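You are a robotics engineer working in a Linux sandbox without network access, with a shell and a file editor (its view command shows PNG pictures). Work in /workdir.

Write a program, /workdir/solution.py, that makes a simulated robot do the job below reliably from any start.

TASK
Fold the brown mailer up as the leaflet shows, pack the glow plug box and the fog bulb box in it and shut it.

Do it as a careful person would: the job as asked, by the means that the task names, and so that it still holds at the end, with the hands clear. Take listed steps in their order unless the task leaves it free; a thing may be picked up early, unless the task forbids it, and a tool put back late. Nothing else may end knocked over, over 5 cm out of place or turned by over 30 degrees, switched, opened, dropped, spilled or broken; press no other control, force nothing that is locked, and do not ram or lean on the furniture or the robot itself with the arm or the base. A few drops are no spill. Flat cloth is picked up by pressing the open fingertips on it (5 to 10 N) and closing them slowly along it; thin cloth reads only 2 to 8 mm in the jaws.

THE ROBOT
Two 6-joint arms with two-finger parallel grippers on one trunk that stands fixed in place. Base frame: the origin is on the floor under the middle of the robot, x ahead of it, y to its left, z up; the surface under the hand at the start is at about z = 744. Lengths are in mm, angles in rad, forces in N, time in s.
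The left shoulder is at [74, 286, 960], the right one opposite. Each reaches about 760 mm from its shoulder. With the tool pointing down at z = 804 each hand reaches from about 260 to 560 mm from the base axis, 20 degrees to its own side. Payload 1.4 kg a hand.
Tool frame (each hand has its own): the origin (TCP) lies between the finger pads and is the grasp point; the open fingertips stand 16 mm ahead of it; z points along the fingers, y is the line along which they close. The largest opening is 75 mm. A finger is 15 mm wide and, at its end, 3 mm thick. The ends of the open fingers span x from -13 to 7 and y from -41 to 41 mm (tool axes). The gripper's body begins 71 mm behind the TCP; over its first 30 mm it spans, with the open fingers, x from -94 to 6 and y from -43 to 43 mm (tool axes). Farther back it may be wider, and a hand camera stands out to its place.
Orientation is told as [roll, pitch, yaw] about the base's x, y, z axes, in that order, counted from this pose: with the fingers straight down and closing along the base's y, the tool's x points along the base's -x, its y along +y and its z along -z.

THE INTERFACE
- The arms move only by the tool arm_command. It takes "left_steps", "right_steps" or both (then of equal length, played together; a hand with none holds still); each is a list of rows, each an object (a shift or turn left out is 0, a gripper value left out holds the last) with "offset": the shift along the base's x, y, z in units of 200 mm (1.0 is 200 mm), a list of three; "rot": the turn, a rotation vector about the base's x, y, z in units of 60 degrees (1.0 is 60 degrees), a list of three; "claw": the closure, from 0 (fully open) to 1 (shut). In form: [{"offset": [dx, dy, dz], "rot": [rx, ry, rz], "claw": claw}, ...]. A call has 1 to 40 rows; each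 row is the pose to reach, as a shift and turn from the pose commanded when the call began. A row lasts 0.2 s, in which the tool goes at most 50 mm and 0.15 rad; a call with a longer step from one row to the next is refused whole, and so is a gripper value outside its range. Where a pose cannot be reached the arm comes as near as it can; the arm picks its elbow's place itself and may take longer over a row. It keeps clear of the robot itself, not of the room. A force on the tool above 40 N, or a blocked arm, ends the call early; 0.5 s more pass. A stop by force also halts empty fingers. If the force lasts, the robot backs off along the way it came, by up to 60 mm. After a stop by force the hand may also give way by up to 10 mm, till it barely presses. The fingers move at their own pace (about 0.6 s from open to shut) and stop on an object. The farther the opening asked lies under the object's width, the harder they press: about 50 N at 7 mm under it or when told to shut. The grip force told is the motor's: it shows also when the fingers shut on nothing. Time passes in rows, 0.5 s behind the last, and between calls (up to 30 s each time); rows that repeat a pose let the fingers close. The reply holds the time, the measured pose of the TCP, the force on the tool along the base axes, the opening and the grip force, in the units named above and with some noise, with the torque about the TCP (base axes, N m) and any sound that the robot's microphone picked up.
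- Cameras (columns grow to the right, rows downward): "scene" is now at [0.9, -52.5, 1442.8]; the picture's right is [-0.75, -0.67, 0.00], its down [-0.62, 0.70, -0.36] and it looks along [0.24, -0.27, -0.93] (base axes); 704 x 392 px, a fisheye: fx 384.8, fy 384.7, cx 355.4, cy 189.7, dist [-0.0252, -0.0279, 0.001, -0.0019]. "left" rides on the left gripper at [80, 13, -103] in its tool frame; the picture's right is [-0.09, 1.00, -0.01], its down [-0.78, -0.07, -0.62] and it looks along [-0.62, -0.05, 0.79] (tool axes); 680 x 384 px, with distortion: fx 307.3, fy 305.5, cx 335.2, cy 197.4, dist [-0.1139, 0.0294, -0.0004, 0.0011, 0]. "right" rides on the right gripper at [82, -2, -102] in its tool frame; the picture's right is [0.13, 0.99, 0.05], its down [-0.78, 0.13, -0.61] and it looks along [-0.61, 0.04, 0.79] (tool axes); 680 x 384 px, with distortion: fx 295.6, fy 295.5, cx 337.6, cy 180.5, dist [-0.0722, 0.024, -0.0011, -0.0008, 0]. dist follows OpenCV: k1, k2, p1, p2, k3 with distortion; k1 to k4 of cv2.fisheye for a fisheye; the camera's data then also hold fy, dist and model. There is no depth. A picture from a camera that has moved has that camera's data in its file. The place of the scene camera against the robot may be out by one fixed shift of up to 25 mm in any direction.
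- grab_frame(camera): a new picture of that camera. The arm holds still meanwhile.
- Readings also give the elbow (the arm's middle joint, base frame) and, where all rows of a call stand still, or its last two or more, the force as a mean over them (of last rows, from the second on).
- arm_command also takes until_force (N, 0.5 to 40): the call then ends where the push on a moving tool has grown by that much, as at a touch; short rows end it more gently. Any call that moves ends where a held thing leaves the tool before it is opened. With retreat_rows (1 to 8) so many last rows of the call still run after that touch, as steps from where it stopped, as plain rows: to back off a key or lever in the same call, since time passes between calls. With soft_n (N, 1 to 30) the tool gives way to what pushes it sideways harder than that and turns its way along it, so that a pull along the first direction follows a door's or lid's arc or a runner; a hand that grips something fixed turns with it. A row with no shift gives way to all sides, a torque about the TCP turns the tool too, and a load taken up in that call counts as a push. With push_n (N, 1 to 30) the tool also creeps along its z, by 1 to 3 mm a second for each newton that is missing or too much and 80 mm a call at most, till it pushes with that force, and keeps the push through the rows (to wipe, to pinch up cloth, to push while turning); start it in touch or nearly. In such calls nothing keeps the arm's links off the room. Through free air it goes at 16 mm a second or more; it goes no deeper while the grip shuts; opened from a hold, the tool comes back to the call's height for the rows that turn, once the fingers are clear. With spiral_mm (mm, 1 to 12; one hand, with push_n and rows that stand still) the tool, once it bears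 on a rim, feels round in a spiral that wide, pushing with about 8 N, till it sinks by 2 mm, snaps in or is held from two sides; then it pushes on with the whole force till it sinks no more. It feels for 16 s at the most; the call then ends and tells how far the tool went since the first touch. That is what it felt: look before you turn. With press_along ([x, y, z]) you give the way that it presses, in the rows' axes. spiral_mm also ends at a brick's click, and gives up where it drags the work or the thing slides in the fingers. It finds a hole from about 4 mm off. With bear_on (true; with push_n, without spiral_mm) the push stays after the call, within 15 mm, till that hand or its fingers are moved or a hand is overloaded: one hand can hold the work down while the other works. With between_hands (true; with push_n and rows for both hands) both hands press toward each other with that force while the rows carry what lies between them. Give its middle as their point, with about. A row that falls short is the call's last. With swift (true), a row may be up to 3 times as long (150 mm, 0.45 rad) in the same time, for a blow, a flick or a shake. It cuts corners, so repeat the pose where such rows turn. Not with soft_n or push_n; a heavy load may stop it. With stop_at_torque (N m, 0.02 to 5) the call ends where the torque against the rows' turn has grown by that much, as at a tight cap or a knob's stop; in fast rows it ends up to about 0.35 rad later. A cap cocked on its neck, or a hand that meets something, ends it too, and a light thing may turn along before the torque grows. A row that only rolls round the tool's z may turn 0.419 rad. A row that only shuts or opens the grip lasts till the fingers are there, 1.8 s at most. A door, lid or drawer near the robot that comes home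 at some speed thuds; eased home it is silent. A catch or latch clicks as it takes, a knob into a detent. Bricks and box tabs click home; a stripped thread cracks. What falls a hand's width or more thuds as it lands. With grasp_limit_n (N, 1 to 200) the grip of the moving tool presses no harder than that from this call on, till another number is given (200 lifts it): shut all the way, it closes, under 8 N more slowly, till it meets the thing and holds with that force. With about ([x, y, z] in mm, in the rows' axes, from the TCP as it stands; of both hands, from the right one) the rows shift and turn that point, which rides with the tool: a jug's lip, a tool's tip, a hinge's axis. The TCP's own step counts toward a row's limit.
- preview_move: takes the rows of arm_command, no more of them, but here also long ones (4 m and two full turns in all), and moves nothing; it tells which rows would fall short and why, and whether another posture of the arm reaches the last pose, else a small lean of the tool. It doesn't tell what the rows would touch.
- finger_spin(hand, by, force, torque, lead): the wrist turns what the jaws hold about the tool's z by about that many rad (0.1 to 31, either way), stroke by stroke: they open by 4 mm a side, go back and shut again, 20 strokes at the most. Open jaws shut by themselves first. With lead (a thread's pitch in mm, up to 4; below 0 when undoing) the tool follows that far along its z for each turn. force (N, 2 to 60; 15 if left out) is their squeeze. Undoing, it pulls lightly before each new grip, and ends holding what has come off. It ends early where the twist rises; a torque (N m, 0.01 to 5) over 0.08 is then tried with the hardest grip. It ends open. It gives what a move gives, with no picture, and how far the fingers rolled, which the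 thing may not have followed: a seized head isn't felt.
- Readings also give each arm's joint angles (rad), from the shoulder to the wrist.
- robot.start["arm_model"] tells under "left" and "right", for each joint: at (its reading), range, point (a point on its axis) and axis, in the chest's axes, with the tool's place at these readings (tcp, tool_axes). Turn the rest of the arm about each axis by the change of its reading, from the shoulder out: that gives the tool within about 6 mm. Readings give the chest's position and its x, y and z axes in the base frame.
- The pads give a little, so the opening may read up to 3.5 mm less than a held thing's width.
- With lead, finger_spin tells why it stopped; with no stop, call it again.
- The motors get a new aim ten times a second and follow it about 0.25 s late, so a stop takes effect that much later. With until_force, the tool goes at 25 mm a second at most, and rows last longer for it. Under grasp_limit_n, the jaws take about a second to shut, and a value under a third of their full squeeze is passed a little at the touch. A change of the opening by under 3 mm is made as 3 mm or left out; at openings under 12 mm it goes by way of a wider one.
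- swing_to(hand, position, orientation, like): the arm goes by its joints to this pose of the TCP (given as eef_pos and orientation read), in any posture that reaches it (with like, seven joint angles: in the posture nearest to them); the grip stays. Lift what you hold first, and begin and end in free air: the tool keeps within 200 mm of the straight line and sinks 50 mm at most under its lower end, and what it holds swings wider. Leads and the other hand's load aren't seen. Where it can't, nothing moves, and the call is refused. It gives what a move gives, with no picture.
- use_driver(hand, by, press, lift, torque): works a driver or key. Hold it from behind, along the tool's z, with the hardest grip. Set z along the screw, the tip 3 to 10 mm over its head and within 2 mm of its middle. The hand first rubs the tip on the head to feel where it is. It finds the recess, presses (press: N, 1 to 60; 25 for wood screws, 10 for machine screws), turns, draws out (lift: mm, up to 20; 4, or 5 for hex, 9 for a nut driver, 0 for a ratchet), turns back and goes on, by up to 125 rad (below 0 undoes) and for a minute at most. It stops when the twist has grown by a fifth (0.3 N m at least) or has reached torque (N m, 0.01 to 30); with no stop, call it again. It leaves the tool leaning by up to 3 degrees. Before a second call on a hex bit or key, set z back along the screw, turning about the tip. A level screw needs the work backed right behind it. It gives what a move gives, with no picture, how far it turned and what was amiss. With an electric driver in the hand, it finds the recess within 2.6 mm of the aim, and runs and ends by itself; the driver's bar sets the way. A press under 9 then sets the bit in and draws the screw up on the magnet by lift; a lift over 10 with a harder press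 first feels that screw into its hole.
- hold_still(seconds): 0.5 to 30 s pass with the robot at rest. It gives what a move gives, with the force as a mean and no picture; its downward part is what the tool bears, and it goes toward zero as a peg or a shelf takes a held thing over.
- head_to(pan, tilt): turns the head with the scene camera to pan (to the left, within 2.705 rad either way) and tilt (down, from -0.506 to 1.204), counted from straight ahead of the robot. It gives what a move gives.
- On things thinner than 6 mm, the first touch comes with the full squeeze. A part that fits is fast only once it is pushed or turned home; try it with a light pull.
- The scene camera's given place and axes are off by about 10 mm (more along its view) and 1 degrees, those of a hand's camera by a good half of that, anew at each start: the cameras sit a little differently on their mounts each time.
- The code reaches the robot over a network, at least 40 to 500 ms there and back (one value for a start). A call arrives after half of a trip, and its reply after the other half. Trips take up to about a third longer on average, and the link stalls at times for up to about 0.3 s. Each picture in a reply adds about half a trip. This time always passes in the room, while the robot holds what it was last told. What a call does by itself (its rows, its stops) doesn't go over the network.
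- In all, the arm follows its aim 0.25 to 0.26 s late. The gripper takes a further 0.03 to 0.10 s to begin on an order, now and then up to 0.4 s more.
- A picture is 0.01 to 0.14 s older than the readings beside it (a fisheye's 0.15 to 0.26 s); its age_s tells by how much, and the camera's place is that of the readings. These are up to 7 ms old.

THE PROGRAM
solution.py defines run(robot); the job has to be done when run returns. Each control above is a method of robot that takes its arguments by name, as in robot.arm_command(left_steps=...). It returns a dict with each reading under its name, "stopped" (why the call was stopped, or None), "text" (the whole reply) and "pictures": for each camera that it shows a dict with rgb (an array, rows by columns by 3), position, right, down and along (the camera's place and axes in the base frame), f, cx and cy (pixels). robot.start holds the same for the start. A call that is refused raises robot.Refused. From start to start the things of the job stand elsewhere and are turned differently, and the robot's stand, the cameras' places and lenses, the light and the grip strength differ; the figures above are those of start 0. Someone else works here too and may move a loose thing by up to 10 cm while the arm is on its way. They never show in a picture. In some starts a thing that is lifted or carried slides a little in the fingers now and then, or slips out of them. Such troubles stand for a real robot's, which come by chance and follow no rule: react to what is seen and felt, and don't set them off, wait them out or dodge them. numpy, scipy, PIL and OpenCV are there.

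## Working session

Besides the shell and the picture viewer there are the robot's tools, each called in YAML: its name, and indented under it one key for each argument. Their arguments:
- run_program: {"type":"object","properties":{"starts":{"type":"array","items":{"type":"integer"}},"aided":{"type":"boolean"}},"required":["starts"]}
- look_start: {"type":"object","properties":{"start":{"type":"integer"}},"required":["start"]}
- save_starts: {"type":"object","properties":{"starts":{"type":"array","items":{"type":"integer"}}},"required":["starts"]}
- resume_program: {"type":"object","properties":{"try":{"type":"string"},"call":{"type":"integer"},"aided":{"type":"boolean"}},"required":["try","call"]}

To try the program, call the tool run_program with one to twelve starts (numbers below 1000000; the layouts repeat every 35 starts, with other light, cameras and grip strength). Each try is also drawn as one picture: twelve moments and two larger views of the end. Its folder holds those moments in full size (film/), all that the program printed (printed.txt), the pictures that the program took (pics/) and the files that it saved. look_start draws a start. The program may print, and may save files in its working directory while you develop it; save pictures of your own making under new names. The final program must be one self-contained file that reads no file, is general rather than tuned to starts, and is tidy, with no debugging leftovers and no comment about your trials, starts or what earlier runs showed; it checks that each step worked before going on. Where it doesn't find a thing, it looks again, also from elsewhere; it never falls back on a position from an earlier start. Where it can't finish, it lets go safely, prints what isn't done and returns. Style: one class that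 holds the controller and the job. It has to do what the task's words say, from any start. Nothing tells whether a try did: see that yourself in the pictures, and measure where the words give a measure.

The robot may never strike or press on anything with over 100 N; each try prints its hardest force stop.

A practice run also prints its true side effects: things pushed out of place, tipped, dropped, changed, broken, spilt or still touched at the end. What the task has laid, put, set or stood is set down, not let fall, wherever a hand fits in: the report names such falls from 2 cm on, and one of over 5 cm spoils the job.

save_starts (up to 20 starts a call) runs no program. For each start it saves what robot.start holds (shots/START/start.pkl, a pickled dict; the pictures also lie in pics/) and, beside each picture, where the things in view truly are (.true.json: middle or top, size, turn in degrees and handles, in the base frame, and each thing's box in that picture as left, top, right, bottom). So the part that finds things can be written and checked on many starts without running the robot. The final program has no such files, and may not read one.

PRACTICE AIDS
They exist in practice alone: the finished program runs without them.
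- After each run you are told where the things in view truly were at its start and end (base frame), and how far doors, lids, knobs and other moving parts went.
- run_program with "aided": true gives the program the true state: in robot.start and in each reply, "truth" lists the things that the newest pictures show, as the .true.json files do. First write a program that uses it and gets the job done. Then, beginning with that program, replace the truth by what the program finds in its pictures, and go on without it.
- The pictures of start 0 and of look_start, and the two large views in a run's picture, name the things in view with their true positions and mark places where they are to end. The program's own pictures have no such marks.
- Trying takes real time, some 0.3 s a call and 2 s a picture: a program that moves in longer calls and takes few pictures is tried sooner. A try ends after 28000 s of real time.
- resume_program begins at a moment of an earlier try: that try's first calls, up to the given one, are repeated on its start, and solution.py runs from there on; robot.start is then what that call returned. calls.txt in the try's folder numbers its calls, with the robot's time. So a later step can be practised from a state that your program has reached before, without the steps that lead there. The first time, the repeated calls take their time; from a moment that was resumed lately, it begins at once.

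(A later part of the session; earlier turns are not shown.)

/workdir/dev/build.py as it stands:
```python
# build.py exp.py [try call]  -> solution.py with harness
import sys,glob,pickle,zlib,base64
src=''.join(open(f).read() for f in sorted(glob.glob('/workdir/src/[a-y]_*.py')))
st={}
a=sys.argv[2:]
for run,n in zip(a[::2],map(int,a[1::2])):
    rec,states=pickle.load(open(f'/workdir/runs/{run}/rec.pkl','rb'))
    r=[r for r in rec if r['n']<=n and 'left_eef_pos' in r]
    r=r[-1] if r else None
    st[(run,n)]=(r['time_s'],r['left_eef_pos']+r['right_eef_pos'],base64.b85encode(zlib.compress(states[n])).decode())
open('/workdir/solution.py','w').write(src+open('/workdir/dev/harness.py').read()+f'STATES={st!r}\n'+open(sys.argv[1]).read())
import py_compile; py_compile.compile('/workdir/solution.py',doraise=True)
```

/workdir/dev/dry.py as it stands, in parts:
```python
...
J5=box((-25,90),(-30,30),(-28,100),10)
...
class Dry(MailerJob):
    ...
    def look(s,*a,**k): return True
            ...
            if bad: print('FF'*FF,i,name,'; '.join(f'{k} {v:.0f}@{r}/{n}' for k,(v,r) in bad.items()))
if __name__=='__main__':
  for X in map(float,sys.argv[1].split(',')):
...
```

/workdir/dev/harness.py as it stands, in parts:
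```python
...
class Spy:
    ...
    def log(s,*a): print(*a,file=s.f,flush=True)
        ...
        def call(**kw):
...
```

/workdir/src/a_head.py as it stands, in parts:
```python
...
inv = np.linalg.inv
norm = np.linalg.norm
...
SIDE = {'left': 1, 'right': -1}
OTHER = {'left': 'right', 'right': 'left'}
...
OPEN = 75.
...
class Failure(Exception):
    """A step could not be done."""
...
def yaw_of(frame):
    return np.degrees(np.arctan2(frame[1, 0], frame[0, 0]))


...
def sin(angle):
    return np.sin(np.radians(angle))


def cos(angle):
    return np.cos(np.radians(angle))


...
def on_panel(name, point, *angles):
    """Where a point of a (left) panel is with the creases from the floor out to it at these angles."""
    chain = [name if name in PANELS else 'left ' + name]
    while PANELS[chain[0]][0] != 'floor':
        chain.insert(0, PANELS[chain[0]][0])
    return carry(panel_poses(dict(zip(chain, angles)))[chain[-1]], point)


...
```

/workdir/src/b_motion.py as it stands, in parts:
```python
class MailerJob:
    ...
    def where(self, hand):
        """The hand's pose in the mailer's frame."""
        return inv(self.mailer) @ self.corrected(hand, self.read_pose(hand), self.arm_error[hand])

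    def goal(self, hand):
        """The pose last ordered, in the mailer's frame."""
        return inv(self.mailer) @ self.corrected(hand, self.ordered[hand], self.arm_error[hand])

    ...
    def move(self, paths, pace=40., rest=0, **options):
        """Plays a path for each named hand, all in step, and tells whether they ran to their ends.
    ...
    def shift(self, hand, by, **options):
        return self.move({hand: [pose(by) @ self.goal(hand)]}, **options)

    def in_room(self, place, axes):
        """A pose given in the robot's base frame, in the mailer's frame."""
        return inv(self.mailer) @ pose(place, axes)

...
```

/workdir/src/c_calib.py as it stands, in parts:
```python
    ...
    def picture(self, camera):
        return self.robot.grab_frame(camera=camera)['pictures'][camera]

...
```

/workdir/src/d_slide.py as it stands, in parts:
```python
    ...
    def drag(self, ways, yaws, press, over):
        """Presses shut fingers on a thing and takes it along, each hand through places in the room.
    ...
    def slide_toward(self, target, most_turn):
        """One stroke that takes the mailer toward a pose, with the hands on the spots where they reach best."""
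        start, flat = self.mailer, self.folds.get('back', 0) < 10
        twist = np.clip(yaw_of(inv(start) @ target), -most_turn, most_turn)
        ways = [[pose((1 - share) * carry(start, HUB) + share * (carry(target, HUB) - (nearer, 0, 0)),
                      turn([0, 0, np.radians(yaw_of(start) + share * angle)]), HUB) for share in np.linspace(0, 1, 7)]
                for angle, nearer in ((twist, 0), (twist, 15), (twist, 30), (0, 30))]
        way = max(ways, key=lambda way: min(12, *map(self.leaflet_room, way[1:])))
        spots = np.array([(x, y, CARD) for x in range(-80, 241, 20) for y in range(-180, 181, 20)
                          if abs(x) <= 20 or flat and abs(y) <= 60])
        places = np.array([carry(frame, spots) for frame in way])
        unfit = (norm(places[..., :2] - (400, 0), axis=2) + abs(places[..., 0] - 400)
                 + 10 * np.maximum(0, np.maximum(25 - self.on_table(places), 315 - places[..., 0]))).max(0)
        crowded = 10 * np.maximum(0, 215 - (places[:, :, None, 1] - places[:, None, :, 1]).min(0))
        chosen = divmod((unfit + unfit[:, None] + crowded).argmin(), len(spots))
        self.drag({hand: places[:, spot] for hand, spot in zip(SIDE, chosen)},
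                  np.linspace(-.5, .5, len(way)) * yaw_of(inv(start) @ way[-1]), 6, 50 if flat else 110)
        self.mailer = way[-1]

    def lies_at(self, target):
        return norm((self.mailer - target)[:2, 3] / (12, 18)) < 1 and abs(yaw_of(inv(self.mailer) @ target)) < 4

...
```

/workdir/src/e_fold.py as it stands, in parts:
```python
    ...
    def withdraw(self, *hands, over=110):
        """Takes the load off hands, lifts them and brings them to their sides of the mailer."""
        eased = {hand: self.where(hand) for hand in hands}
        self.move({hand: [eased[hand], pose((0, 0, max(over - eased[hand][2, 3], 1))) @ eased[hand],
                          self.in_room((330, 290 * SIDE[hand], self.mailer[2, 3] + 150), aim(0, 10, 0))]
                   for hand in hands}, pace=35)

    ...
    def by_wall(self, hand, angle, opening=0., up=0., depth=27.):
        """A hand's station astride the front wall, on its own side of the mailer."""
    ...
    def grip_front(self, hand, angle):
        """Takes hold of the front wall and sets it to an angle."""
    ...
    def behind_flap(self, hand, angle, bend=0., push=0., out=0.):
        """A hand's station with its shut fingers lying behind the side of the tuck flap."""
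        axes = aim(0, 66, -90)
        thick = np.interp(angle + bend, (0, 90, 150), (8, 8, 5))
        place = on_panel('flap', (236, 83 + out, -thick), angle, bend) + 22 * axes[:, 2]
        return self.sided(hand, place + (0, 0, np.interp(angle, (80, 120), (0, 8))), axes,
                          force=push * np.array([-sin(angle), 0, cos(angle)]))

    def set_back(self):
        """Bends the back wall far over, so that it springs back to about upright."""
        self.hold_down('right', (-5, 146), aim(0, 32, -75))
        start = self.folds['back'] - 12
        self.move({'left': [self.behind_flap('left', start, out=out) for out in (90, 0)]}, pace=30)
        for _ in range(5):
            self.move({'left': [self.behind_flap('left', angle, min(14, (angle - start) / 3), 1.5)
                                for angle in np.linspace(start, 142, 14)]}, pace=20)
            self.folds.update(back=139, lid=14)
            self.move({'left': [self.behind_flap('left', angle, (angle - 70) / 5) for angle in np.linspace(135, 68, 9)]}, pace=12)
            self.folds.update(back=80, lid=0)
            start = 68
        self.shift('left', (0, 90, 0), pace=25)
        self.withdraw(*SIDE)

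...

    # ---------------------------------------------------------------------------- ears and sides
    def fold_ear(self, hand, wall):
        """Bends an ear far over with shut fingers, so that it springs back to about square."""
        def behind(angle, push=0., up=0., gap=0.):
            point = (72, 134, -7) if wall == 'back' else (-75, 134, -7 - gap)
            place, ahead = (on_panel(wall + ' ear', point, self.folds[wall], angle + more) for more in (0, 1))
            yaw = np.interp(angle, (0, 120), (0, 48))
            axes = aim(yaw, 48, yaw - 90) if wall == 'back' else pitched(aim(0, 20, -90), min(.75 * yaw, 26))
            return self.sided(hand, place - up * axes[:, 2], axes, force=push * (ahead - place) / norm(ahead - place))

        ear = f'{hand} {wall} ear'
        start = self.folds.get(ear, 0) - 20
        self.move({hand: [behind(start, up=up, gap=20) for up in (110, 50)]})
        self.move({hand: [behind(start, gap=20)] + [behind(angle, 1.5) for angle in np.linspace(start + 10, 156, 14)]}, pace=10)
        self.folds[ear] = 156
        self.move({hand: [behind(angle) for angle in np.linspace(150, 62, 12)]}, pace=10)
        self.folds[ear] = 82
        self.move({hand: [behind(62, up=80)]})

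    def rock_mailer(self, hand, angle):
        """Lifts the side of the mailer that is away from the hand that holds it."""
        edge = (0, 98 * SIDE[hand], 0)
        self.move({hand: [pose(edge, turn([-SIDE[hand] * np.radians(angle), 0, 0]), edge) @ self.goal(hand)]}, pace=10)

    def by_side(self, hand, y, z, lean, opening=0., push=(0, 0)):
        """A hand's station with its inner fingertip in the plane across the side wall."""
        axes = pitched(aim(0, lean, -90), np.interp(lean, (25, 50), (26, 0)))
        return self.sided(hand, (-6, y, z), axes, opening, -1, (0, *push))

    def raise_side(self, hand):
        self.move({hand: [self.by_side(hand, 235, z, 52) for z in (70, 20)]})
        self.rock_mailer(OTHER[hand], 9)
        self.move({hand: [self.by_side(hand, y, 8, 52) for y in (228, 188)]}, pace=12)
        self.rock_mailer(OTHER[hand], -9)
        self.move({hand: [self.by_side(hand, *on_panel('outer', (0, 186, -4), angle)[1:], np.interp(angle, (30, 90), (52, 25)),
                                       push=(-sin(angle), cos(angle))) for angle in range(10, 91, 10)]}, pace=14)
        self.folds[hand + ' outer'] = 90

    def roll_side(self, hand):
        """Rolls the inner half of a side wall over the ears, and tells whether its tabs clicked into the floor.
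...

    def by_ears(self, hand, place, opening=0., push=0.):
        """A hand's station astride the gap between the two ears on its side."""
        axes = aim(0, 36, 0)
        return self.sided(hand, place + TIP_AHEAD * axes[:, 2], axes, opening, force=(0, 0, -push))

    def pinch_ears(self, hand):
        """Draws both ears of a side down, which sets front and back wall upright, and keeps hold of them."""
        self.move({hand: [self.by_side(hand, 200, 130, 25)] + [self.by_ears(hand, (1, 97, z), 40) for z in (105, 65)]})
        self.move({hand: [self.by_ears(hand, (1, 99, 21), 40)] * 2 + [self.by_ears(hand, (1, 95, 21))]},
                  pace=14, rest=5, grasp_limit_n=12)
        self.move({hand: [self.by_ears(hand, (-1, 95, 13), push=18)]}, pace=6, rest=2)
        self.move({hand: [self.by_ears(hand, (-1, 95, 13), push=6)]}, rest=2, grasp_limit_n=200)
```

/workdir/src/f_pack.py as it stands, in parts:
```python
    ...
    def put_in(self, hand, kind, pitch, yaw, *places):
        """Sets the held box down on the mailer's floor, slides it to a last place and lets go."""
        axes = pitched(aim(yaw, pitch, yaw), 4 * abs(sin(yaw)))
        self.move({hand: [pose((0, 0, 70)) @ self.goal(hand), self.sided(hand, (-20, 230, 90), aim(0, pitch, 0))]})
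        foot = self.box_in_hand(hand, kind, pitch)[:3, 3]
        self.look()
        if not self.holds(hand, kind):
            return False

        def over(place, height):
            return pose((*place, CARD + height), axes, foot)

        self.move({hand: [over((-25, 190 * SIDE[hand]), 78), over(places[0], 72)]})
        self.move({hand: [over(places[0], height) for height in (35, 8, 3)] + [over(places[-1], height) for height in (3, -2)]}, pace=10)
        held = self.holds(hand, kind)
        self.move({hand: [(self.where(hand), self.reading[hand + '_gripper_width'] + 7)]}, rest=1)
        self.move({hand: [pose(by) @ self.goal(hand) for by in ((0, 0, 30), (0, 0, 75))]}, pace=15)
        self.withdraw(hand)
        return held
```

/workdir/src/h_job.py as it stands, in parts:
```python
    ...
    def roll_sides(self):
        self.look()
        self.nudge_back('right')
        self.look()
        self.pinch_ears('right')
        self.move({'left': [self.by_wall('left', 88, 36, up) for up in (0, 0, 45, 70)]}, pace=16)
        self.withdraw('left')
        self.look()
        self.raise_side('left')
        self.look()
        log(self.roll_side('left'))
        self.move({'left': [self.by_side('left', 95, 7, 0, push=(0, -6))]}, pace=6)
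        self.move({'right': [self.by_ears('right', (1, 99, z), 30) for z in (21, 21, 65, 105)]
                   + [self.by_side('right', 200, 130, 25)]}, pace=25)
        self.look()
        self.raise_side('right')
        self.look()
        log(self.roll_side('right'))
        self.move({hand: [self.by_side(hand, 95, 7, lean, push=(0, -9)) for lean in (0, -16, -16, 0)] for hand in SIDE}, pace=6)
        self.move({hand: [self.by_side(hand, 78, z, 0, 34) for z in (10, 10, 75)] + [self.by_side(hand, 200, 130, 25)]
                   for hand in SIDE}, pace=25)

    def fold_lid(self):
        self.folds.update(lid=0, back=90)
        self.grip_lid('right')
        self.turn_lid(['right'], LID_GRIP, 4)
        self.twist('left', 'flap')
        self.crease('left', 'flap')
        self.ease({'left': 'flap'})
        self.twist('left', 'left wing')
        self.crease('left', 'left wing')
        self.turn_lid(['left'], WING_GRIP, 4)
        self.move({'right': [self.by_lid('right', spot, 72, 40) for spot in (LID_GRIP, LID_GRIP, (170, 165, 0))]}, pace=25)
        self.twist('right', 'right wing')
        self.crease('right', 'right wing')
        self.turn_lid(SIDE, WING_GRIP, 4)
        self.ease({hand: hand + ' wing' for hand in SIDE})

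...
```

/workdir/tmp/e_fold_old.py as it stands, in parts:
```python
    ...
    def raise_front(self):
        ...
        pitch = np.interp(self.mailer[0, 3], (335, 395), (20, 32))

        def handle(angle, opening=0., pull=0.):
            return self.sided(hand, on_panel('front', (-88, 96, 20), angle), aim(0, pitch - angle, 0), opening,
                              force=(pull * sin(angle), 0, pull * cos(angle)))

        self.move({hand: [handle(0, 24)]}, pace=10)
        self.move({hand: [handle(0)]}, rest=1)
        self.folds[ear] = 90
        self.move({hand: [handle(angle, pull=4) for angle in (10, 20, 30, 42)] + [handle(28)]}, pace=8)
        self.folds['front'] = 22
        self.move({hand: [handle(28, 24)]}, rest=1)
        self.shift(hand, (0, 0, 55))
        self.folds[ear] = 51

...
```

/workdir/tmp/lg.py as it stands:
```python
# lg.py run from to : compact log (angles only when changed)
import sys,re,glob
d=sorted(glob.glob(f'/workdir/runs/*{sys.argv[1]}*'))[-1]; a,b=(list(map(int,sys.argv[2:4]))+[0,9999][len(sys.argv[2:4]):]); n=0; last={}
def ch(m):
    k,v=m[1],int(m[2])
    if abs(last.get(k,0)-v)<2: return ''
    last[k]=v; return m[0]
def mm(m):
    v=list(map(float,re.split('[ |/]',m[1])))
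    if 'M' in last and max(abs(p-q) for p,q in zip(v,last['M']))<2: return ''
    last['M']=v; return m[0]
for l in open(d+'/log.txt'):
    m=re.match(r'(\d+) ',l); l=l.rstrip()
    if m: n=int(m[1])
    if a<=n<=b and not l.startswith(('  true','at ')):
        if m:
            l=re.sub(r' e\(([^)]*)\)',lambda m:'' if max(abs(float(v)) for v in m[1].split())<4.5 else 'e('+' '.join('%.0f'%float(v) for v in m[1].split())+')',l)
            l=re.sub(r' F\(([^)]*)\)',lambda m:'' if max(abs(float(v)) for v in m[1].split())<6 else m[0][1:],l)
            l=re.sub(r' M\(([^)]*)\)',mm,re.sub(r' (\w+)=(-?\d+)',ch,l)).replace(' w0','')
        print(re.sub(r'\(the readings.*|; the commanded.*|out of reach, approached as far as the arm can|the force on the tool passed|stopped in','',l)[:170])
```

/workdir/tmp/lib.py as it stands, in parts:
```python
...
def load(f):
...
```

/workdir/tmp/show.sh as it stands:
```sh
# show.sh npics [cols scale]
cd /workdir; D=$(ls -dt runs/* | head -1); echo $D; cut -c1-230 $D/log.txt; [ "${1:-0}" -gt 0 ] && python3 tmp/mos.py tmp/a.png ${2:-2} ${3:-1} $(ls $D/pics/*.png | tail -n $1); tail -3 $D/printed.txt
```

View /workdir/tmp/a.png

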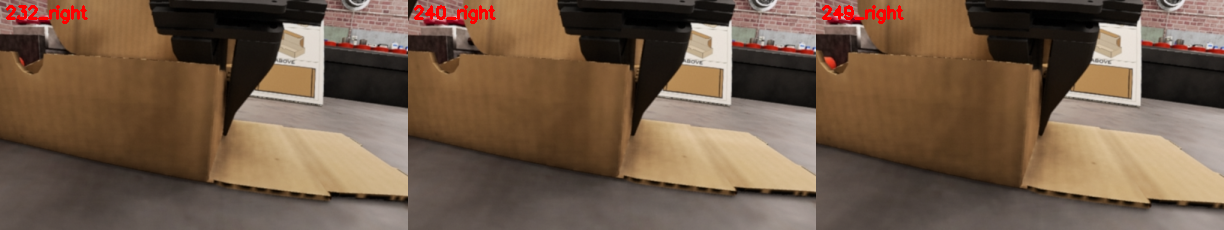

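```bash
cd /workdir
python3 - <<'E'
def sub(f,*prs):
    s=open('/workdir/src/'+f).read()
    for a,b in zip(prs[::2],prs[1::2]):
        assert a in s,a; s=s.replace(a,b)
    open('/workdir/src/'+f,'w').write(s)
import inspect
open('/workdir/tmp/sub.py','w').write('''def sub(f,*prs):
    import glob; f=glob.glob('/workdir/src/'+f+'*')[0]; s=open(f).read()
    for a,b in zip(prs[::2],prs[1::2]):
        if isinstance(a,tuple):
            i=s.index(a[0]); j=s.index(a[1],i+1) if a[1] else len(s); s=s[:i]+b+s[j:]
        else:
            assert a in s,a; s=s.replace(a,b)
    open(f,'w').write(s)
''')
E
python3 - <<'E'
exec(open('/workdir/tmp/sub.py').read())
sub('d_',"""        self.drag({hand: places[:, spot] for hand, spot in zip(SIDE, chosen)},
""","""        strokes = norm(places[-1] - places[0], axis=1)[:, None] + .1
        places[-1] += (places[-1] - places[-2]) * 6 / strokes * np.interp(strokes, (0, 7, 50), (0, 8, 26))     # fingers slip
        self.drag({hand: places[:, spot] for hand, spot in zip(SIDE, chosen)},
""","norm((self.mailer - target)[:2, 3] / (12, 18)) < 1 and abs(yaw_of(inv(self.mailer) @ target)) < 4","norm((self.mailer - target)[:2, 3] / (14, 20)) < 1 and abs(yaw_of(inv(self.mailer) @ target)) < 5")
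sub('e_',"""        start = self.folds.get(ear, 0) - 20
""","""        start, end = self.folds.get(ear, 0) - 20, 176 if wall == 'back' else 156
        self.folds['back'] = min(self.folds['back'], 72)
""","np.linspace(start + 10, 156, 14)","np.linspace(start + 10, end, 14)","        self.folds[ear] = 156\n","","np.linspace(150, 62, 12)","np.linspace(end - 6, 62, 12)","self.folds[ear] = 82","self.folds[ear] = 90",
("    def pinch_ears",None),'''    def pinch_ears(self, hand):
        """Draws both ears of a side down, which sets front and back wall upright, and keeps hold of them."""
        self.move({hand: [self.by_side(hand, 200, 130, 25)] + [self.by_ears(hand, (-3, 95, z), 40) for z in (105, 65)]})
        self.move({hand: [self.by_ears(hand, (-3, 95, 28), 40)]}, pace=14, rest=1)
        self.settle(hand)
        self.move({hand: [(self.goal(hand), 0)]}, rest=7, grasp_limit_n=12)
        self.move({hand: [self.by_ears(hand, (-4, 95, 15), push=16)]}, pace=6, rest=2)
        self.move({hand: [self.by_ears(hand, (-4, 95, 15), push=6)]}, rest=2, grasp_limit_n=200)

''')
sub('b_',"    def in_room",'''    def settle(self, hand):
        """Makes up for what the joints' friction has kept a free hand short of its goal."""
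        miss = (self.goal(hand) - self.where(hand))[:3, 3]
        if norm(miss) > 1.5:
            self.shift(hand, miss, rest=1)

    def in_room''')
sub('h_',("        log(self.roll_side('left'))","    def fold_lid"),'''        log(self.roll_side('left'))
        self.move({'left': [self.by_side('left', 78, z, 0, 34) for z in (10, 10, 60, 75)] + [self.by_side('left', 200, 130, 25)],
                   'right': [self.by_ears('right', (-3, 99, z), 30) for z in (21, 21, 65, 105)]
                   + [self.by_side('right', 200, 130, 25)]}, pace=25)
        self.look()
        self.grip_front('left', 88)
        self.raise_side('right')
        self.look()
        log(self.roll_side('right'))
        self.move({'right': [self.by_side('right', 78, z, 0, 34) for z in (10, 10, 60, 75)],
                   'left': [self.by_wall('left', 88, 36, up) for up in (0, 0, 45, 60)]}, pace=20)
        self.move({hand: [self.by_side(hand, 95, 75, 12)] for hand in SIDE})
        self.look()
        self.move({hand: [self.by_side(hand, 95, z, 12, push=(0, -push)) for z, push in ((57, 0), (56, 14), (56, 14), (57, 0), (80, 0))]
                   for hand in SIDE}, pace=8)
        self.withdraw(*SIDE)

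''')
E
cat > tmp/e.py <<'E'
class Dev(MailerJob):
    def main(s):
        for f in 'fold_ears roll_sides'.split():
            log('#',f); getattr(s,f)(); s.look()
E
python3 dev/build.py tmp/e.py 071_start34 174 071_start20 213
```

```text
(no output)
```

resume_program:
  try: "071_start34"
  call: 174
  aided: true

```text
start 34: the program ran to its end; ended at 597 s after 83 calls; force stops 2, the hardest at 49 N; side effects: none; picture: runs/073_start34/film.png
truly, at the start (base frame, mm): brown mailer middle [430.0, -95.0, 744.0], turned -127.0 degrees; glow plug box middle [399.0, -393.0, 756.0], turned 30.0 degrees; brown mailer inside top [433.0, -97.0, 746.0], turned -127.0 degrees; fog bulb box middle [671.0, 24.0, 757.0], turned -78.0 degrees; brown mailer right inner wall middle [318.0, -242.0, 744.0], turned to 0.0 degrees (shut 90.0, open 0.0); brown mailer right wall top middle [336.0, -218.0, 744.0], turned to 0.0 degrees (shut 90.0, open 0.0); brown mailer left front ear middle [437.0, 50.0, 744.0], turned to -0.0 degrees (shut 90.0, open 0.0); brown mailer right back ear middle [422.0, -240.0, 744.0], turned to 0.0 degrees (shut 90.0, open 0.0); brown mailer right lid wing middle [497.0, -280.0, 744.0], turned to 0.0 degrees (shut 90.0, open 0.0); brown mailer right outer wall middle [354.0, -194.0, 744.0], turned to -0.0 degrees (shut 90.0, open 0.0)
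truly, at the end (base frame, mm): brown mailer middle [185.0, 256.0, 112.0], turned 43.0 degrees; glow plug box middle [370.0, -390.0, 756.0], turned 1.0 degrees; brown mailer inside top [188.0, 254.0, 113.0], turned 43.0 degrees; fog bulb box middle [518.0, 398.0, 757.0], turned 1.0 degrees
truly, parts that move: brown mailer right inner wall turns from 90 (shut) to 0 (open) degrees: 0 at the start, 0 to 0.8 on the way, 0.8 at the end; brown mailer right wall top turns from 90 (shut) to 0 (open) degrees: 0 at the start, -0.1 to 1.9 on the way, 1 at the end; brown mailer left front ear turns from 90 (shut) to 0 (open) degrees: -0 at the start, -0 to 172 on the way, 90 at the end; brown mailer right back ear turns from 90 (shut) to 0 (open) degrees: 0 at the start, -3.6 to 170.4 on the way, 89 at the end; brown mailer right lid wing turns from 90 (shut) to 0 (open) degrees: 0 at the start, 0 to 0 on the way, 0 at the end; brown mailer right outer wall turns from 90 (shut) to 0 (open) degrees: -0 at the start, -0.1 to 8 on the way, 0.7 at the end; brown mailer right front ear turns from 90 (shut) to 0 (open) degrees: -0 at the start, -0 to 172 on the way, 71.8 at the end; brown mailer back wall turns from 90 (shut) to 0 (open) degrees: -0 at the start, -0.4 to 90.7 on the way, 79.4 at the end
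```

```bash
cd /workdir && python3 tmp/lg.py 073 181 182; python3 tmp/lg.py 073 198 199;  python3 tmp/lg.py 073 208
```

```text
181 l(54 56 24) M(9 1 -2|0/0) B=67 F=86 lbe=162 L=7 rfe=52
182 l(31 120 28) lbe=84
198 r(55 -56 24) M(9 2 -2|-0/0) B=68 F=86 lbe=84 lfe=91 L=6 rbe=170 rfe=52
199 r(33 -120 30) rbe=89
208 r(158 -63 145) M(10 2 -2|0/0) B=68 F=86 lbe=84 lfe=91 L=6 rbe=89
209 r(125 -63 162) B=80
210 r(125 -153 163) rfe=91
212 r(5 -95 56) w40
213 r(5 -95 19) w40
214 r(7 -95 17) w40
215 r(7 -95 17) w3 rbe=91
216 r(-34 -108 -18)e(32 13 22)F(-3 -0 23) w3 B=91 F=88
217 r(-10 -100 -4)e(12 4 10)F(-2 -2 12) w2
218 l(-59 61 97) w36
219 l(-103 290 150) w36
221 l(-7 235 20)
222 r(-10 -99 -4)e(12 3 11)F(-3 -1 15) w2 M(9 1 12|-0/8) row=8
223 l(-7 188 8)
224 r(-10 -100 -4)e(12 5 10)F(-3 -2 12) w2 M(9 2 -2|-0/0) liw=4 low=8 lwt=4
225 l(-8 100 94)e(5 23 -8)F(3 9 0) M(10 0 0|-0/1) lbe=88 liw=6 low=66 lwt=6
227 l(-9 84 31)e(6 -7 14)F(-7 6 27) w37 M(10 -11 -2|0/0) lfe=119 liw=31 low=83 lwt=78
228 l(-7 95 10)e(6 -19 38)F(-5 2 13) w37 lfe=122 liw=35 low=86 lwt=73 !!  row 3 (left hand):  its limit at 49 N 
229 l(-23 101 0)e(23 -21 48)F(-4 1 14) w9 lbe=90 lfe=90 liw=143 low=91 lwt=8 !!  row 6 (left hand):  its limit at 46 N 
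230 l(-7 95 10)e(0 -5 -6) w9 M(13 -2 -1|0/0) liw=123 lwt=56
231 l(-23 101 0)e(8 -21 2)F(-6 12 18) w14 M(12 -14 -2|1/0) liw=118 lwt=62 !! left hand : row 10 (row 10: the arm would meet the other arm; short by 3.0 mm and 0.0 rad)
232 l(-7 95 10)e(-5 1 -6)F(2 -6 2) w9 M(10 3 -2|1/0) liw=120 lwt=60 rbe=89 rfe=89
233 l(-23 101 0)e(2 -13 0)F(-4 8 24) w19 M(11 -10 -2|3/0) liw=114 lwt=66 !! left hand : row 11 (row 11: the arm would meet the other arm; short by 5.0 mm and 0.017 rad)
False
234 l(-7 200 133)e(-14 32 -11) w9 r(-7 -200 133) M(-18 140 128|-7/19) B=79 F=79 liw=125 lwt=54 rfe=72
236 l(-70 61 70)e(-19 24 -9) w46 M(-239 92 -634|-41/139)  !! heard: thud, thud
237 l(-61 61 27)e(-16 24 -9)
238 l(-57 61 27)e(-16 26 -9)
239 r(-7 -235 20)
240 l(-57 66 32)e(-15 25 -9)
241 r(-8 -188 8)
242 l(-57 61 27)e(-17 25 -10)
243 r(-7 -100 95)
245 r(2 -84 93)e(101 31 -1) w28 M(5 6 -634|0/139)  !! right hand : row 28 (row 28: the arm would meet the other arm; short by 7.0 mm and 0.017 rad)
246 r(-7 -95 9)e(110 42 84) w42  !! right hand : row 1 (row 1: the arm would meet the other arm; short by 10.0 mm and 0.14 rad)
247 r(1 -89 -5)e(102 35 96)  !! right hand : row 1 (row 1: the arm would meet the other arm; short by 12.0 mm and 0.122 rad)
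248 r(-7 -95 9)e(110 43 84) w2  !! right hand : row 1 (row 1: the arm would meet the other arm; short by 10.0 mm and 0.14 rad)
249 r(1 -89 -5)e(101 37 99)  !! right hand : row 1 (row 1: the arm would meet the other arm; short by 15.0 mm and 0.122 rad)
250 r(-7 -95 9)e(111 40 83) w2  !! right hand : row 1 (row 1: the arm would meet the other arm; short by 14.0 mm and 0.122 rad)
251 r(1 -89 -5)e(101 37 98)  !! right hand : row 1 (row 1: the arm would meet the other arm; short by 12.0 mm and 0.14 rad)
False
252 l(-59 61 96)e(118 30 -73) w15 r(-5 -95 81)e(70 26 -16) w14  !! left hand : row 6 (row 6: joint 6 at its end (1 is at the shoulder); short by 22.0 mm and 0.105 rad) ri
253 l(-7 95 76)e(57 -6 -48) w32 r(-7 -95 76)e(71 27 -12) w30  !! right hand : row 1 (row 1: the arm would meet the robot's body; short by 11.0 mm and 0.052 rad)
255 l(-7 95 81)e(57 -6 -53) r(-7 -95 81)e(72 25 -19)  !! right hand : row 1 (row 1: the arm would meet the robot's body; short by 5.0 mm and 0.035 rad)
256 l(78 136 150)e(-21 -44 -129) r(504 -258 150)e(-440 187 -88)  !! left hand : row 2 (row 2: joint 6 at its end (1 is at the shoulder); short by 8.0 mm and 0.105 rad)
t= 596.8
```

```bash
cd /workdir
python3 - <<'E'
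exec(open('/workdir/tmp/sub.py').read())
sub('e_',"176 if wall","184 if wall",("    def raise_side","    def by_ears"),'''    def under_side(self, hand, angle, push=0., out=0.):
        """A hand's station with shut fingers on the outside of the unrolled side wall."""
        _, y, z = on_panel('outer', (0, 186 + out, -4), angle)
        return self.by_side(hand, y, z, np.interp(angle, (30, 90), (52, 25)), push=(-push * sin(angle), push * cos(angle)))

    def raise_side(self, hand):
        """Gets a finger under a side wall, raises it and lets it spring back halfway."""
        self.move({hand: [self.by_side(hand, 235, z, 52) for z in (70, 20)]})
        self.rock_mailer(OTHER[hand], 9)
        self.move({hand: [self.by_side(hand, y, 8, 52) for y in (228, 188)]}, pace=12)
        self.rock_mailer(OTHER[hand], -9)
        self.move({hand: [self.under_side(hand, angle, 1) for angle in range(10, 91, 10)]}, pace=14)
        self.folds[hand + ' outer'] = 90
        self.move({hand: [self.under_side(hand, angle) for angle in (70, 50, 25)] + [self.under_side(hand, 25, out=60)]}, pace=20)
        self.folds[hand + ' outer'] = 40

    def roll_side(self, hand):
        """Rolls the inner half of a side wall over the ears, and squeezes the two halves together down at the tabs."""
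        self.move({hand: [self.under_side(hand, angle, out=out) for angle, out in ((35, 70), (22, 60), (22, 0))]})
        self.move({hand: [self.under_side(hand, angle, 1) for angle in range(30, 91, 10)]}, pace=14)
        self.folds[hand + ' outer'] = 90
        way = []
        for angle in range(20, 141, 15):
            y, z = 94 - 35 * sin(angle) + 5 * cos(angle), 57 + 35 * cos(angle) + 4 * sin(angle)
            lean = np.interp(angle, (0, 60, 110, 140), (25, 18, 15, 8))
            outer = np.interp(angle, (0, 50, 100, 130), (100, 110, 110, 101))
            way.append(self.by_side(hand, min(y, 63), z, lean, (outer - min(y, 63)) / cos(lean), (0, -2 * sin(angle))))
        self.move({hand: way}, pace=8)
        self.clicks = 0
        self.move({hand: [self.by_side(hand, y, 7, 0, 101 - y) for y in (63, 63, 63, 70, 77, 84)]
                   + [self.by_side(hand, 95, 7, 0)]}, pace=8, rest=1)
        self.folds.update({hand + ' top': 90, hand + ' inner': 90})

    def lock_side(self, hand, lean):
        """Leans the squeezing jaws, which drives the inner half down, and tells whether its tabs clicked into the floor."""
        self.move({hand: [self.by_side(hand, y, 7, -angle, push=(0, -12))
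                          for y, angle in ((95, 0), (110, 7), (114, lean), (114, lean))]}, pace=6)
        return self.clicks > 1

    def leave_side(self, hand):
        self.move({hand: [(self.where(hand), 34)] * 3 + [self.by_side(hand, y, z, 0, opening)
                                                         for y, z, opening in ((78, 12, 34), (45, 30, OPEN), (45, 95, OPEN))]}, pace=20)

''',"(-3, 95, z), 40)","(-3, 95, z), 28)","(-3, 95, 28), 40)","(-3, 95, 28), 28)")
sub('h_',"            self.withdraw(hand)\n","            self.raise_side(hand)\n            self.withdraw(hand)\n",
("        self.raise_side('left')","    def fold_lid"),'''        self.roll_side('left')
        log(self.lock_side('left', 19))
        self.move({'right': [self.by_ears('right', (-3, 95, z), 28) for z in (21, 21, 21, 65, 105)]
                   + [self.by_side('right', 200, 130, 25, 28)]}, pace=25)
        if self.clicks < 2 and not self.lock_side('left', 28): raise Failure('left')
        self.leave_side('left')
        self.withdraw('left')
        self.look()
        self.grip_front('left', 88)
        self.look()
        self.roll_side('right')
        log(self.lock_side('right', 19))
        self.move({'left': [self.by_wall('left', 88, 36, up) for up in (0, 0, 45, 70)]}, pace=16)
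        self.withdraw('left')
        if self.clicks < 2 and not self.lock_side('right', 28): raise Failure('right')
        self.leave_side('right')
        self.withdraw('right')

''')
E
python3 dev/dry.py 425 0 "{'back':80,'front':33,'right front ear':52}" "log=print;s.fold_ears();s.roll_sides()" | cut -c1-200; python3 dev/build.py tmp/e.py 071_start34 174 071_start20 213
```

```text
X 425.0
True
True
 4 fold_ear l.finger~left wing 8@32/33
 8 fold_ear l.finger~left front ear 2@27/28
 9 fold_ear l.finger~left front ear 6@4/13
 25 fold_ear r.finger~right front ear 4@26/33; r.body~right front ear 4@28/33; r.finger~right wing 8@32/33
 26 fold_ear r.body~right front ear 6@2/18; r.finger~right front ear 3@8/18
 29 fold_ear r.finger~right front ear 2@21/22
 30 fold_ear r.finger~right front ear 8@2/13
 41 nudge_back r room 4@3/4
 44 pinch_ears r.finger~right front ear 3@0/9
 45 pinch_ears r.finger~right front ear 1@2/6
 46 pinch_ears r.finger~right front ear 1@2/4
 47 roll_sides r.finger~right front ear 1@0/8; hands 27@7/8
 48 withdraw hands 27@0/18; r.finger~right front ear 1@0/18
 49 roll_side r.finger~right front ear 1@2/12
 50 roll_side r.finger~right front ear 1@0/14
 51 roll_side r.finger~right front ear 1@0/17; l.body~left inner 2@14/17; l.finger~left inner 8@16/17
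 52 roll_side l.finger~left inner 1@2/11; l.body~left inner 2@2/11; r.finger~right front ear 1@0/11; l.finger~left front ear 2@10/11
 53 lock_side l.finger~left outer 1@0/11; r.finger~right front ear 1@0/11; l.finger~left inner 1@4/11; hands 8@10/11; l.finger~left front ear 1@8/11
 54 roll_sides hands 8@6/14; l.finger~left outer 1@0/14; r.finger~right outer 9@2/14
 55 leave_side l.finger~left inner 7@0/15; l.finger~left top 4@4/15; l.finger~left outer 3@6/15
 62 roll_side r.body~right inner 2@14/17; r.finger~right inner 8@16/17
 63 roll_side r.finger~right inner 1@2/11; r.body~right inner 2@2/11; hands 21@2/11; r.finger~right front ear 2@10/11
 64 lock_side r.finger~right outer 1@0/11; hands 5@8/11; r.finger~right inner 1@4/11; r.finger~right front ear 1@8/11
 65 roll_sides hands 2@6/8; r.finger~right outer 1@0/8
 66 withdraw hands 2@0/18; r.finger~right outer 1@0/18
 67 leave_side r.finger~right inner 7@0/15; r.finger~right top 4@4/15; r.finger~right outer 3@6/15
True
True
FF 41 nudge_back r room 4@3/4
```

```bash
cd /workdir && python3 - <<'E'
exec(open('/workdir/tmp/sub.py').read())
sub('h_',"        log(self.lock_side('left', 19))\n","","        log(self.lock_side('right', 19))\n","","if self.clicks < 2 and not self.lock_side('left', 28)","if not self.lock_side('left', 20) and not self.lock_side('left', 28)","if self.clicks < 2 and not self.lock_side('right', 28)","if not self.lock_side('right', 20) and not self.lock_side('right', 28)")
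E
python3 dev/build.py tmp/e.py 071_start34 174 071_start20 213
```

```text
(no output)
```

resume_program:
  try: "071_start34"
  call: 174
  aided: true

```text
start 34: the program ran to its end; ended at 572 s after 65 calls; force stops 1, the hardest at 54 N; side effects: pk mailer left inner is still touched; picture: runs/074_start34/film.png
truly, at the start (base frame, mm): brown mailer middle [430.0, -95.0, 744.0], turned -127.0 degrees; glow plug box middle [399.0, -393.0, 756.0], turned 30.0 degrees; brown mailer inside top [433.0, -97.0, 746.0], turned -127.0 degrees; fog bulb box middle [671.0, 24.0, 757.0], turned -78.0 degrees; brown mailer right inner wall middle [318.0, -242.0, 744.0], turned to 0.0 degrees (shut 90.0, open 0.0); brown mailer right wall top middle [336.0, -218.0, 744.0], turned to 0.0 degrees (shut 90.0, open 0.0); brown mailer left front ear middle [437.0, 50.0, 744.0], turned to -0.0 degrees (shut 90.0, open 0.0); brown mailer right back ear middle [422.0, -240.0, 744.0], turned to 0.0 degrees (shut 90.0, open 0.0); brown mailer right lid wing middle [497.0, -280.0, 744.0], turned to 0.0 degrees (shut 90.0, open 0.0); brown mailer right outer wall middle [354.0, -194.0, 744.0], turned to -0.0 degrees (shut 90.0, open 0.0)
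truly, at the end (base frame, mm): brown mailer middle [480.0, -88.0, 744.0], turned -82.0 degrees; glow plug box middle [370.0, -390.0, 756.0], turned 1.0 degrees; brown mailer inside top [484.0, -87.0, 746.0], turned -82.0 degrees; fog bulb box middle [518.0, 398.0, 757.0], turned 1.0 degrees; brown mailer left wall top middle [461.0, 55.0, 774.0], turned to 64.8 degrees (shut 90.0, open 0.0); brown mailer left inner wall middle [462.0, 46.0, 802.0], turned to 14.6 degrees (shut 90.0, open 0.0); brown mailer left outer wall middle [464.0, 33.0, 757.0], turned to 29.5 degrees (shut 90.0, open 0.0); brown mailer right front ear middle [439.0, -188.0, 779.0], turned to 92.2 degrees (shut 90.0, open 0.0); brown mailer left front ear middle [414.0, -1.0, 779.0], turned to 90.3 degrees (shut 90.0, open 0.0); brown mailer right inner wall middle [502.0, -257.0, 790.0], turned to 1.2 degrees (shut 90.0, open 0.0); brown mailer right wall top middle [499.0, -233.0, 774.0], turned to 1.1 degrees (shut 90.0, open 0.0); brown mailer right lid wing middle [567.0, -183.0, 852.0], turned to 0.0 degrees (shut 90.0, open 0.0); brown mailer left back ear middle [504.0, 11.0, 774.0], turned to 89.2 degrees (shut 90.0, open 0.0); brown mailer right outer wall middle [496.0, -208.0, 758.0], turned to 31.3 degrees (shut 90.0, open 0.0); brown mailer right back ear middle [529.0, -177.0, 774.0], turned to 90.5 degrees (shut 90.0, open 0.0); brown mailer front wall middle [407.0, -98.0, 764.0], turned to 50.6 degrees (shut 90.0, open 0.0)
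truly, parts that move: brown mailer right inner wall turns from 90 (shut) to 0 (open) degrees: 0 at the start, 0 to 5.1 on the way, 1.2 at the end; brown mailer right wall top turns from 90 (shut) to 0 (open) degrees: 0 at the start, 0 to 6.1 on the way, 1.1 at the end; brown mailer left front ear turns from 90 (shut) to 0 (open) degrees: -0 at the start, -0 to 172 on the way, 90.3 at the end; brown mailer right back ear turns from 90 (shut) to 0 (open) degrees: 0 at the start, -1.3 to 172 on the way, 90.5 at the end; brown mailer right lid wing turns from 90 (shut) to 0 (open) degrees: 0 at the start, 0 to 0 on the way, 0 at the end; brown mailer right outer wall turns from 90 (shut) to 0 (open) degrees: -0 at the start, -0 to 83 on the way, 31.3 at the end; brown mailer left inner wall turns from 90 (shut) to 0 (open) degrees: -0 at the start, -0 to 26.8 on the way, 14.6 at the end; brown mailer right front ear turns from 90 (shut) to 0 (open) degrees: 52 at the start, 51.9 to 172 on the way, 92.2 at the end
```

```bash
cd /workdir && python3 tmp/lg.py 074 181
```

```text
181 l(59 55 22) M(9 2 -2|1/0) B=66 F=86 lbe=171 L=7 rfe=52
182 l(31 120 28) lbe=89
183 l(6 174 81)
184 l(-100 139 65)
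185 l(-41 60 25) lfe=172
186 l(-29 121 25) lfe=90
187 l(-53 148 97)
188 l(-8 235 20)
189 r(-64 -71 32)e(5 6 3) w3 M(8 1 2|1/2) row=2
190 l(-8 188 8)e(2 5 -5) M(8 -6 -1|1/0) low=4 lwt=2
191 r(-64 -66 27)e(3 -4 5)F(-2 -5 11) w3 liw=2
192 l(-7 100 94) liw=6 low=76 lwt=7
193 l(-8 234 59) low=35
194 l(-89 291 150)
195 r(-71 -61 24) w3 M(15 2 -1|-0/0) F=55
196 r(-103 -61 84) w40 F=49
197 r(-121 -288 150) w40
199 l(-97 61 63) w46 M(9 1 -2|0/0)
200 l(-71 61 24) w3 F=55
201 l(-57 61 27) w3 M(9 -1 -2|-1/0) F=87
203 r(81 -165 43) M(9 2 -2|-0/0)
204 r(60 -56 21) M(11 1 -2|-0/0) B=58 rbe=172
205 r(33 -120 30) rbe=91
206 r(8 -174 84)
207 r(-70 -160 68) B=61
208 r(-41 -59 24)e(8 -2 2) rfe=172
209 r(-28 -121 25) rfe=92
210 r(-52 -148 96)
211 r(-7 -235 20)
212 l(-58 67 32)F(-0 -0 8) w3 M(11 2 13|-0/9)
213 r(-8 -188 8)
214 l(-58 63 27) w3 M(12 2 -1|-0/0) riw=4 row=9 rwt=5
215 r(-8 -100 94) row=83
216 r(-7 -234 59) row=39
217 r(-120 -290 150)
# roll_sides
220 r(175 -63 132) M(9 2 -1|-0/0)
221 r(125 -63 162) B=80
222 r(125 -153 163)
224 r(5 -95 56) w28
225 r(5 -95 19) w28
226 r(7 -96 18) w28 row=36
227 r(7 -96 18) w3 rbe=89 rfe=89
228 r(-34 -108 -19)e(33 14 22)F(-4 -1 22) w3 B=91 rbe=91 rfe=91
229 r(-10 -100 -4)e(12 6 10)F(-3 -2 10) w2
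230 l(-59 61 97) w36
231 l(-103 288 150) w36
233 l(-7 182 29)
234 l(-7 100 94)e(7 24 -8)F(4 7 1) M(10 -1 -1|1/1) liw=4 low=67 lwt=4
235 l(-9 84 31)e(7 2 13)F(-6 8 28) w37 M(12 -12 -2|-0/0) lbe=104 lfe=115 liw=26 low=70 lwt=86
236 l(-7 95 10)e(9 -8 41)F(-4 2 17) w37 lbe=92 lfe=118 !!  row 3 (left hand):  its limit at 54 N 
237 r(-5 -213 128) w28 M(15 -17 -2|-0/0) B=87 lbe=89 L=5
238 l(-21 107 -2)e(-5 -5 1)F(-4 -2 17) M(24 -87 -2|4/0) lfe=90 liw=12 low=39 lwt=52 row=31
239 l(-17 101 -5)e(-8 1 4)F(-2 -6 20) M(33 -95 -2|6/0) F=51 liw=15 low=30 lwt=65
Traceback (most recent call last):
  File "solution.py", line 1285, in run
    try: j.main()
         ~~~~~~^^
  File "solution.py", line 1324, in main
    log('#',f); getattr(s,f)(); s.look()
                ~~~~~~~~~~~~^^
  File "solution.py", line 1188, in roll_sides
    if not self.lock_side('left', 20) and not self.lock_side('left', 28): raise Failure('left')
                                                                          ^^^^^^^^^^^^^^^^^^^^^
<run_path>.Failure: left

t= 571.9
```

```bash
cd /workdir && cat > tmp/pic.py <<'E'
# pic.py run call [call..] : crops of scene pictures taken by these calls -> tmp/a.png
import sys,glob,pickle,cv2,numpy as np
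def files(d):
    rec=pickle.load(open(d+'/rec.pkl','rb'))[0]; g=[r for r in rec if r['call']=='grab_frame']
    fs=sorted(glob.glob(d+'/pics/*.png'),key=lambda f:int(f.split('/')[-1].split('_')[0]))
    return {r['n']:(f,r) for r,f in zip(g[::-1],fs[::-1])}
if __name__=='__main__':
    d=sorted(glob.glob(f'/workdir/runs/*{sys.argv[1]}*'))[-1]; F=files(d); ims=[]
    for n in map(int,sys.argv[2:]):
        n=min(F,key=lambda k:abs(k-n)); im=cv2.imread(F[n][0])
        im=cv2.resize(im[50:270,230:470],None,fx=2,fy=2,interpolation=cv2.INTER_CUBIC) if 'scene' in F[n][0] else cv2.resize(im[::-1,::-1][:,130:550],(480,440))
        ims.append(cv2.putText(im.copy(),str(n),(5,20),0,.7,(0,0,255),2))
    while len(ims)>3 and len(ims)%3: ims.append(ims[0]*0)
    cv2.imwrite('/workdir/tmp/a.png',np.vstack([np.hstack(ims[i:i+3]) for i in range(0,len(ims),3)]))
E
python3 tmp/pic.py 073 211 220 226; ls runs/073*/pics | tail -20 | tr '\n' ' '; ls runs/071_start34/pics/*.png | wc -l; grep -c grab runs/071_start34/calls.txt
```

```text
235_scene.json 235_scene.png 246_scene.json 246_scene.png 247_scene.json 247_scene.png 251_scene.json 251_scene.png 260_scene.json 260_scene.png 266_scene.json 266_scene.png 275_scene.json 275_scene.png 284_scene.json 284_scene.png 294_scene.json 294_scene.png 297_scene.json 297_scene.png 87
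84
```

View /workdir/tmp/a.png

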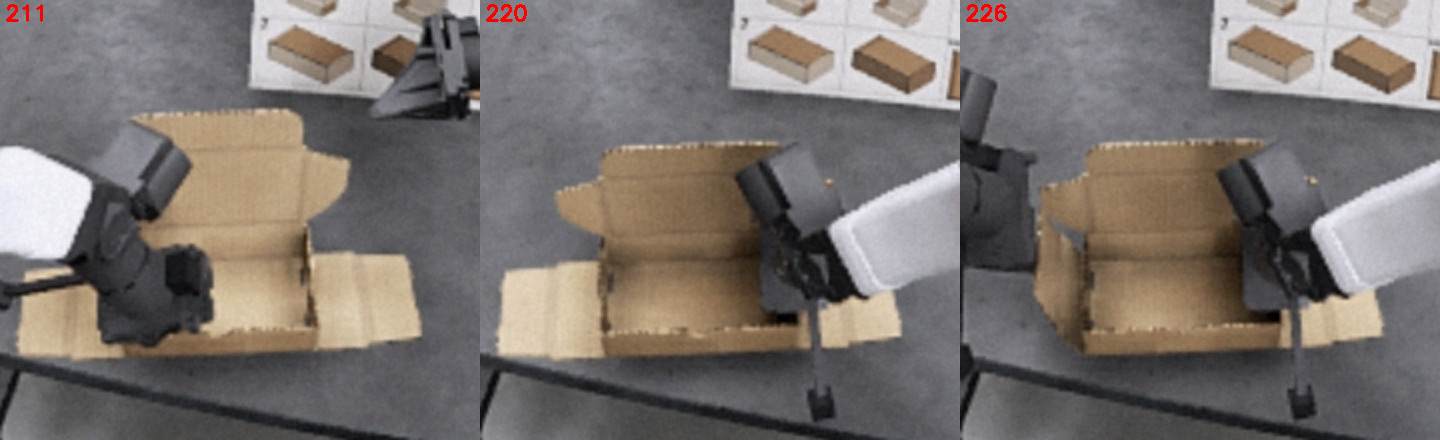

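```bash
cd /workdir
python3 - <<'E'
exec(open('/workdir/tmp/sub.py').read())
sub('e_',"edge = (0, 98 * SIDE[hand], 0)","edge = (0, 200 * SIDE[hand], 0)","OTHER[hand], 9)","OTHER[hand], 7)","OTHER[hand], -9)","OTHER[hand], -7)","np.linspace(start, 142, 14)","np.linspace(start, 139, 14)",
"    # ---------------------------------------------------------------------------- ears",'''    def lean_lid(self, hand):
        """Bends the lid back while the back wall is held, which takes its wings out of the side walls' way."""
        self.move({hand: [self.behind_flap(hand, 110, out=out) for out in (90, 0)]}, pace=30)
        self.move({hand: [self.behind_flap(hand, angle) for angle in (95, 77, 90, 102)]}, pace=12)
        self.move({hand: [self.behind_flap(hand, 102, out=100)]})
        self.folds['lid'] = -8

    # ---------------------------------------------------------------------------- ears''')
sub('h_',"        self.withdraw('left')\n        self.look()\n        self.roll_side('left')\n","        self.withdraw('left')\n        self.lean_lid('left')\n        self.look()\n        self.roll_side('left')\n")
E
python3 dev/dry.py 425 0 "{'back':80,'front':33,'right front ear':52}" "log=print;s.fold_ears();s.roll_sides()" | grep lean_lid; python3 dev/build.py tmp/e.py 071_start34 174 071_start20 213
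```

```text
 49 lean_lid r.finger~right front ear 1@0/16
 50 lean_lid r.finger~right front ear 1@0/18
 51 lean_lid r.finger~right front ear 1@0/4
```

resume_program:
  try: "071_start34"
  call: 174
  aided: true

```text
start 34: the program ran to its end; ended at 623 s after 84 calls; force stops 0; side effects: none; picture: runs/075_start34/film.png
truly, at the start (base frame, mm): brown mailer middle [430.0, -95.0, 744.0], turned -127.0 degrees; glow plug box middle [399.0, -393.0, 756.0], turned 30.0 degrees; brown mailer inside top [433.0, -97.0, 746.0], turned -127.0 degrees; fog bulb box middle [671.0, 24.0, 757.0], turned -78.0 degrees; brown mailer right inner wall middle [318.0, -242.0, 744.0], turned to 0.0 degrees (shut 90.0, open 0.0); brown mailer right wall top middle [336.0, -218.0, 744.0], turned to 0.0 degrees (shut 90.0, open 0.0); brown mailer left front ear middle [437.0, 50.0, 744.0], turned to -0.0 degrees (shut 90.0, open 0.0); brown mailer right back ear middle [422.0, -240.0, 744.0], turned to 0.0 degrees (shut 90.0, open 0.0); brown mailer right lid wing middle [497.0, -280.0, 744.0], turned to 0.0 degrees (shut 90.0, open 0.0); brown mailer right outer wall middle [354.0, -194.0, 744.0], turned to -0.0 degrees (shut 90.0, open 0.0)
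truly, at the end (base frame, mm): brown mailer middle [488.0, 8.0, 744.0], turned -90.0 degrees; glow plug box middle [370.0, -390.0, 756.0], turned 1.0 degrees; brown mailer inside top [492.0, 8.0, 746.0], turned -90.0 degrees; fog bulb box middle [518.0, 398.0, 757.0], turned 1.0 degrees; brown mailer left front ear middle [455.0, 103.0, 770.0], turned to 89.5 degrees (shut 90.0, open 0.0); brown mailer left wall top middle [487.0, 103.0, 798.0], turned to 79.2 degrees (shut 90.0, open 0.0); brown mailer right front ear middle [456.0, -87.0, 770.0], turned to 89.5 degrees (shut 90.0, open 0.0); brown mailer right wall top middle [488.0, -87.0, 798.0], turned to 81.6 degrees (shut 90.0, open 0.0); brown mailer left outer wall middle [487.0, 107.0, 771.0], turned to 89.6 degrees (shut 90.0, open 0.0); brown mailer right outer wall middle [488.0, -90.0, 771.0], turned to 89.5 degrees (shut 90.0, open 0.0); brown mailer left inner wall middle [487.0, 100.0, 772.0], turned to 99.9 degrees (shut 90.0, open 0.0); brown mailer left lid wing middle [548.0, 115.0, 853.0], turned to 0.4 degrees (shut 90.0, open 0.0); brown mailer right inner wall middle [488.0, -83.0, 772.0], turned to 97.5 degrees (shut 90.0, open 0.0); brown mailer right lid wing middle [549.0, -98.0, 853.0], turned to 0.0 degrees (shut 90.0, open 0.0); brown mailer left back ear middle [519.0, 103.0, 769.0], turned to 89.5 degrees (shut 90.0, open 0.0); brown mailer right back ear middle [520.0, -87.0, 769.0], turned to 89.5 degrees (shut 90.0, open 0.0)
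truly, parts that move: brown mailer right inner wall turns from 90 (shut) to 0 (open) degrees: 0 at the start, 0 to 105.7 on the way, 97.5 at the end; brown mailer right wall top turns from 90 (shut) to 0 (open) degrees: 0 at the start, 0 to 89.8 on the way, 81.6 at the end; brown mailer left front ear turns from 90 (shut) to 0 (open) degrees: -0 at the start, -0 to 172 on the way, 89.5 at the end; brown mailer right back ear turns from 90 (shut) to 0 (open) degrees: 0 at the start, -1.3 to 172 on the way, 89.5 at the end; brown mailer right lid wing turns from 90 (shut) to 0 (open) degrees: 0 at the start, 0 to 0 on the way, 0 at the end; brown mailer right outer wall turns from 90 (shut) to 0 (open) degrees: -0 at the start, -0 to 90.5 on the way, 89.5 at the end; brown mailer left inner wall turns from 90 (shut) to 0 (open) degrees: -0 at the start, -0 to 110.2 on the way, 99.9 at the end; brown mailer right front ear turns from 90 (shut) to 0 (open) degrees: 52 at the start, 51.9 to 172 on the way, 89.5 at the end
```

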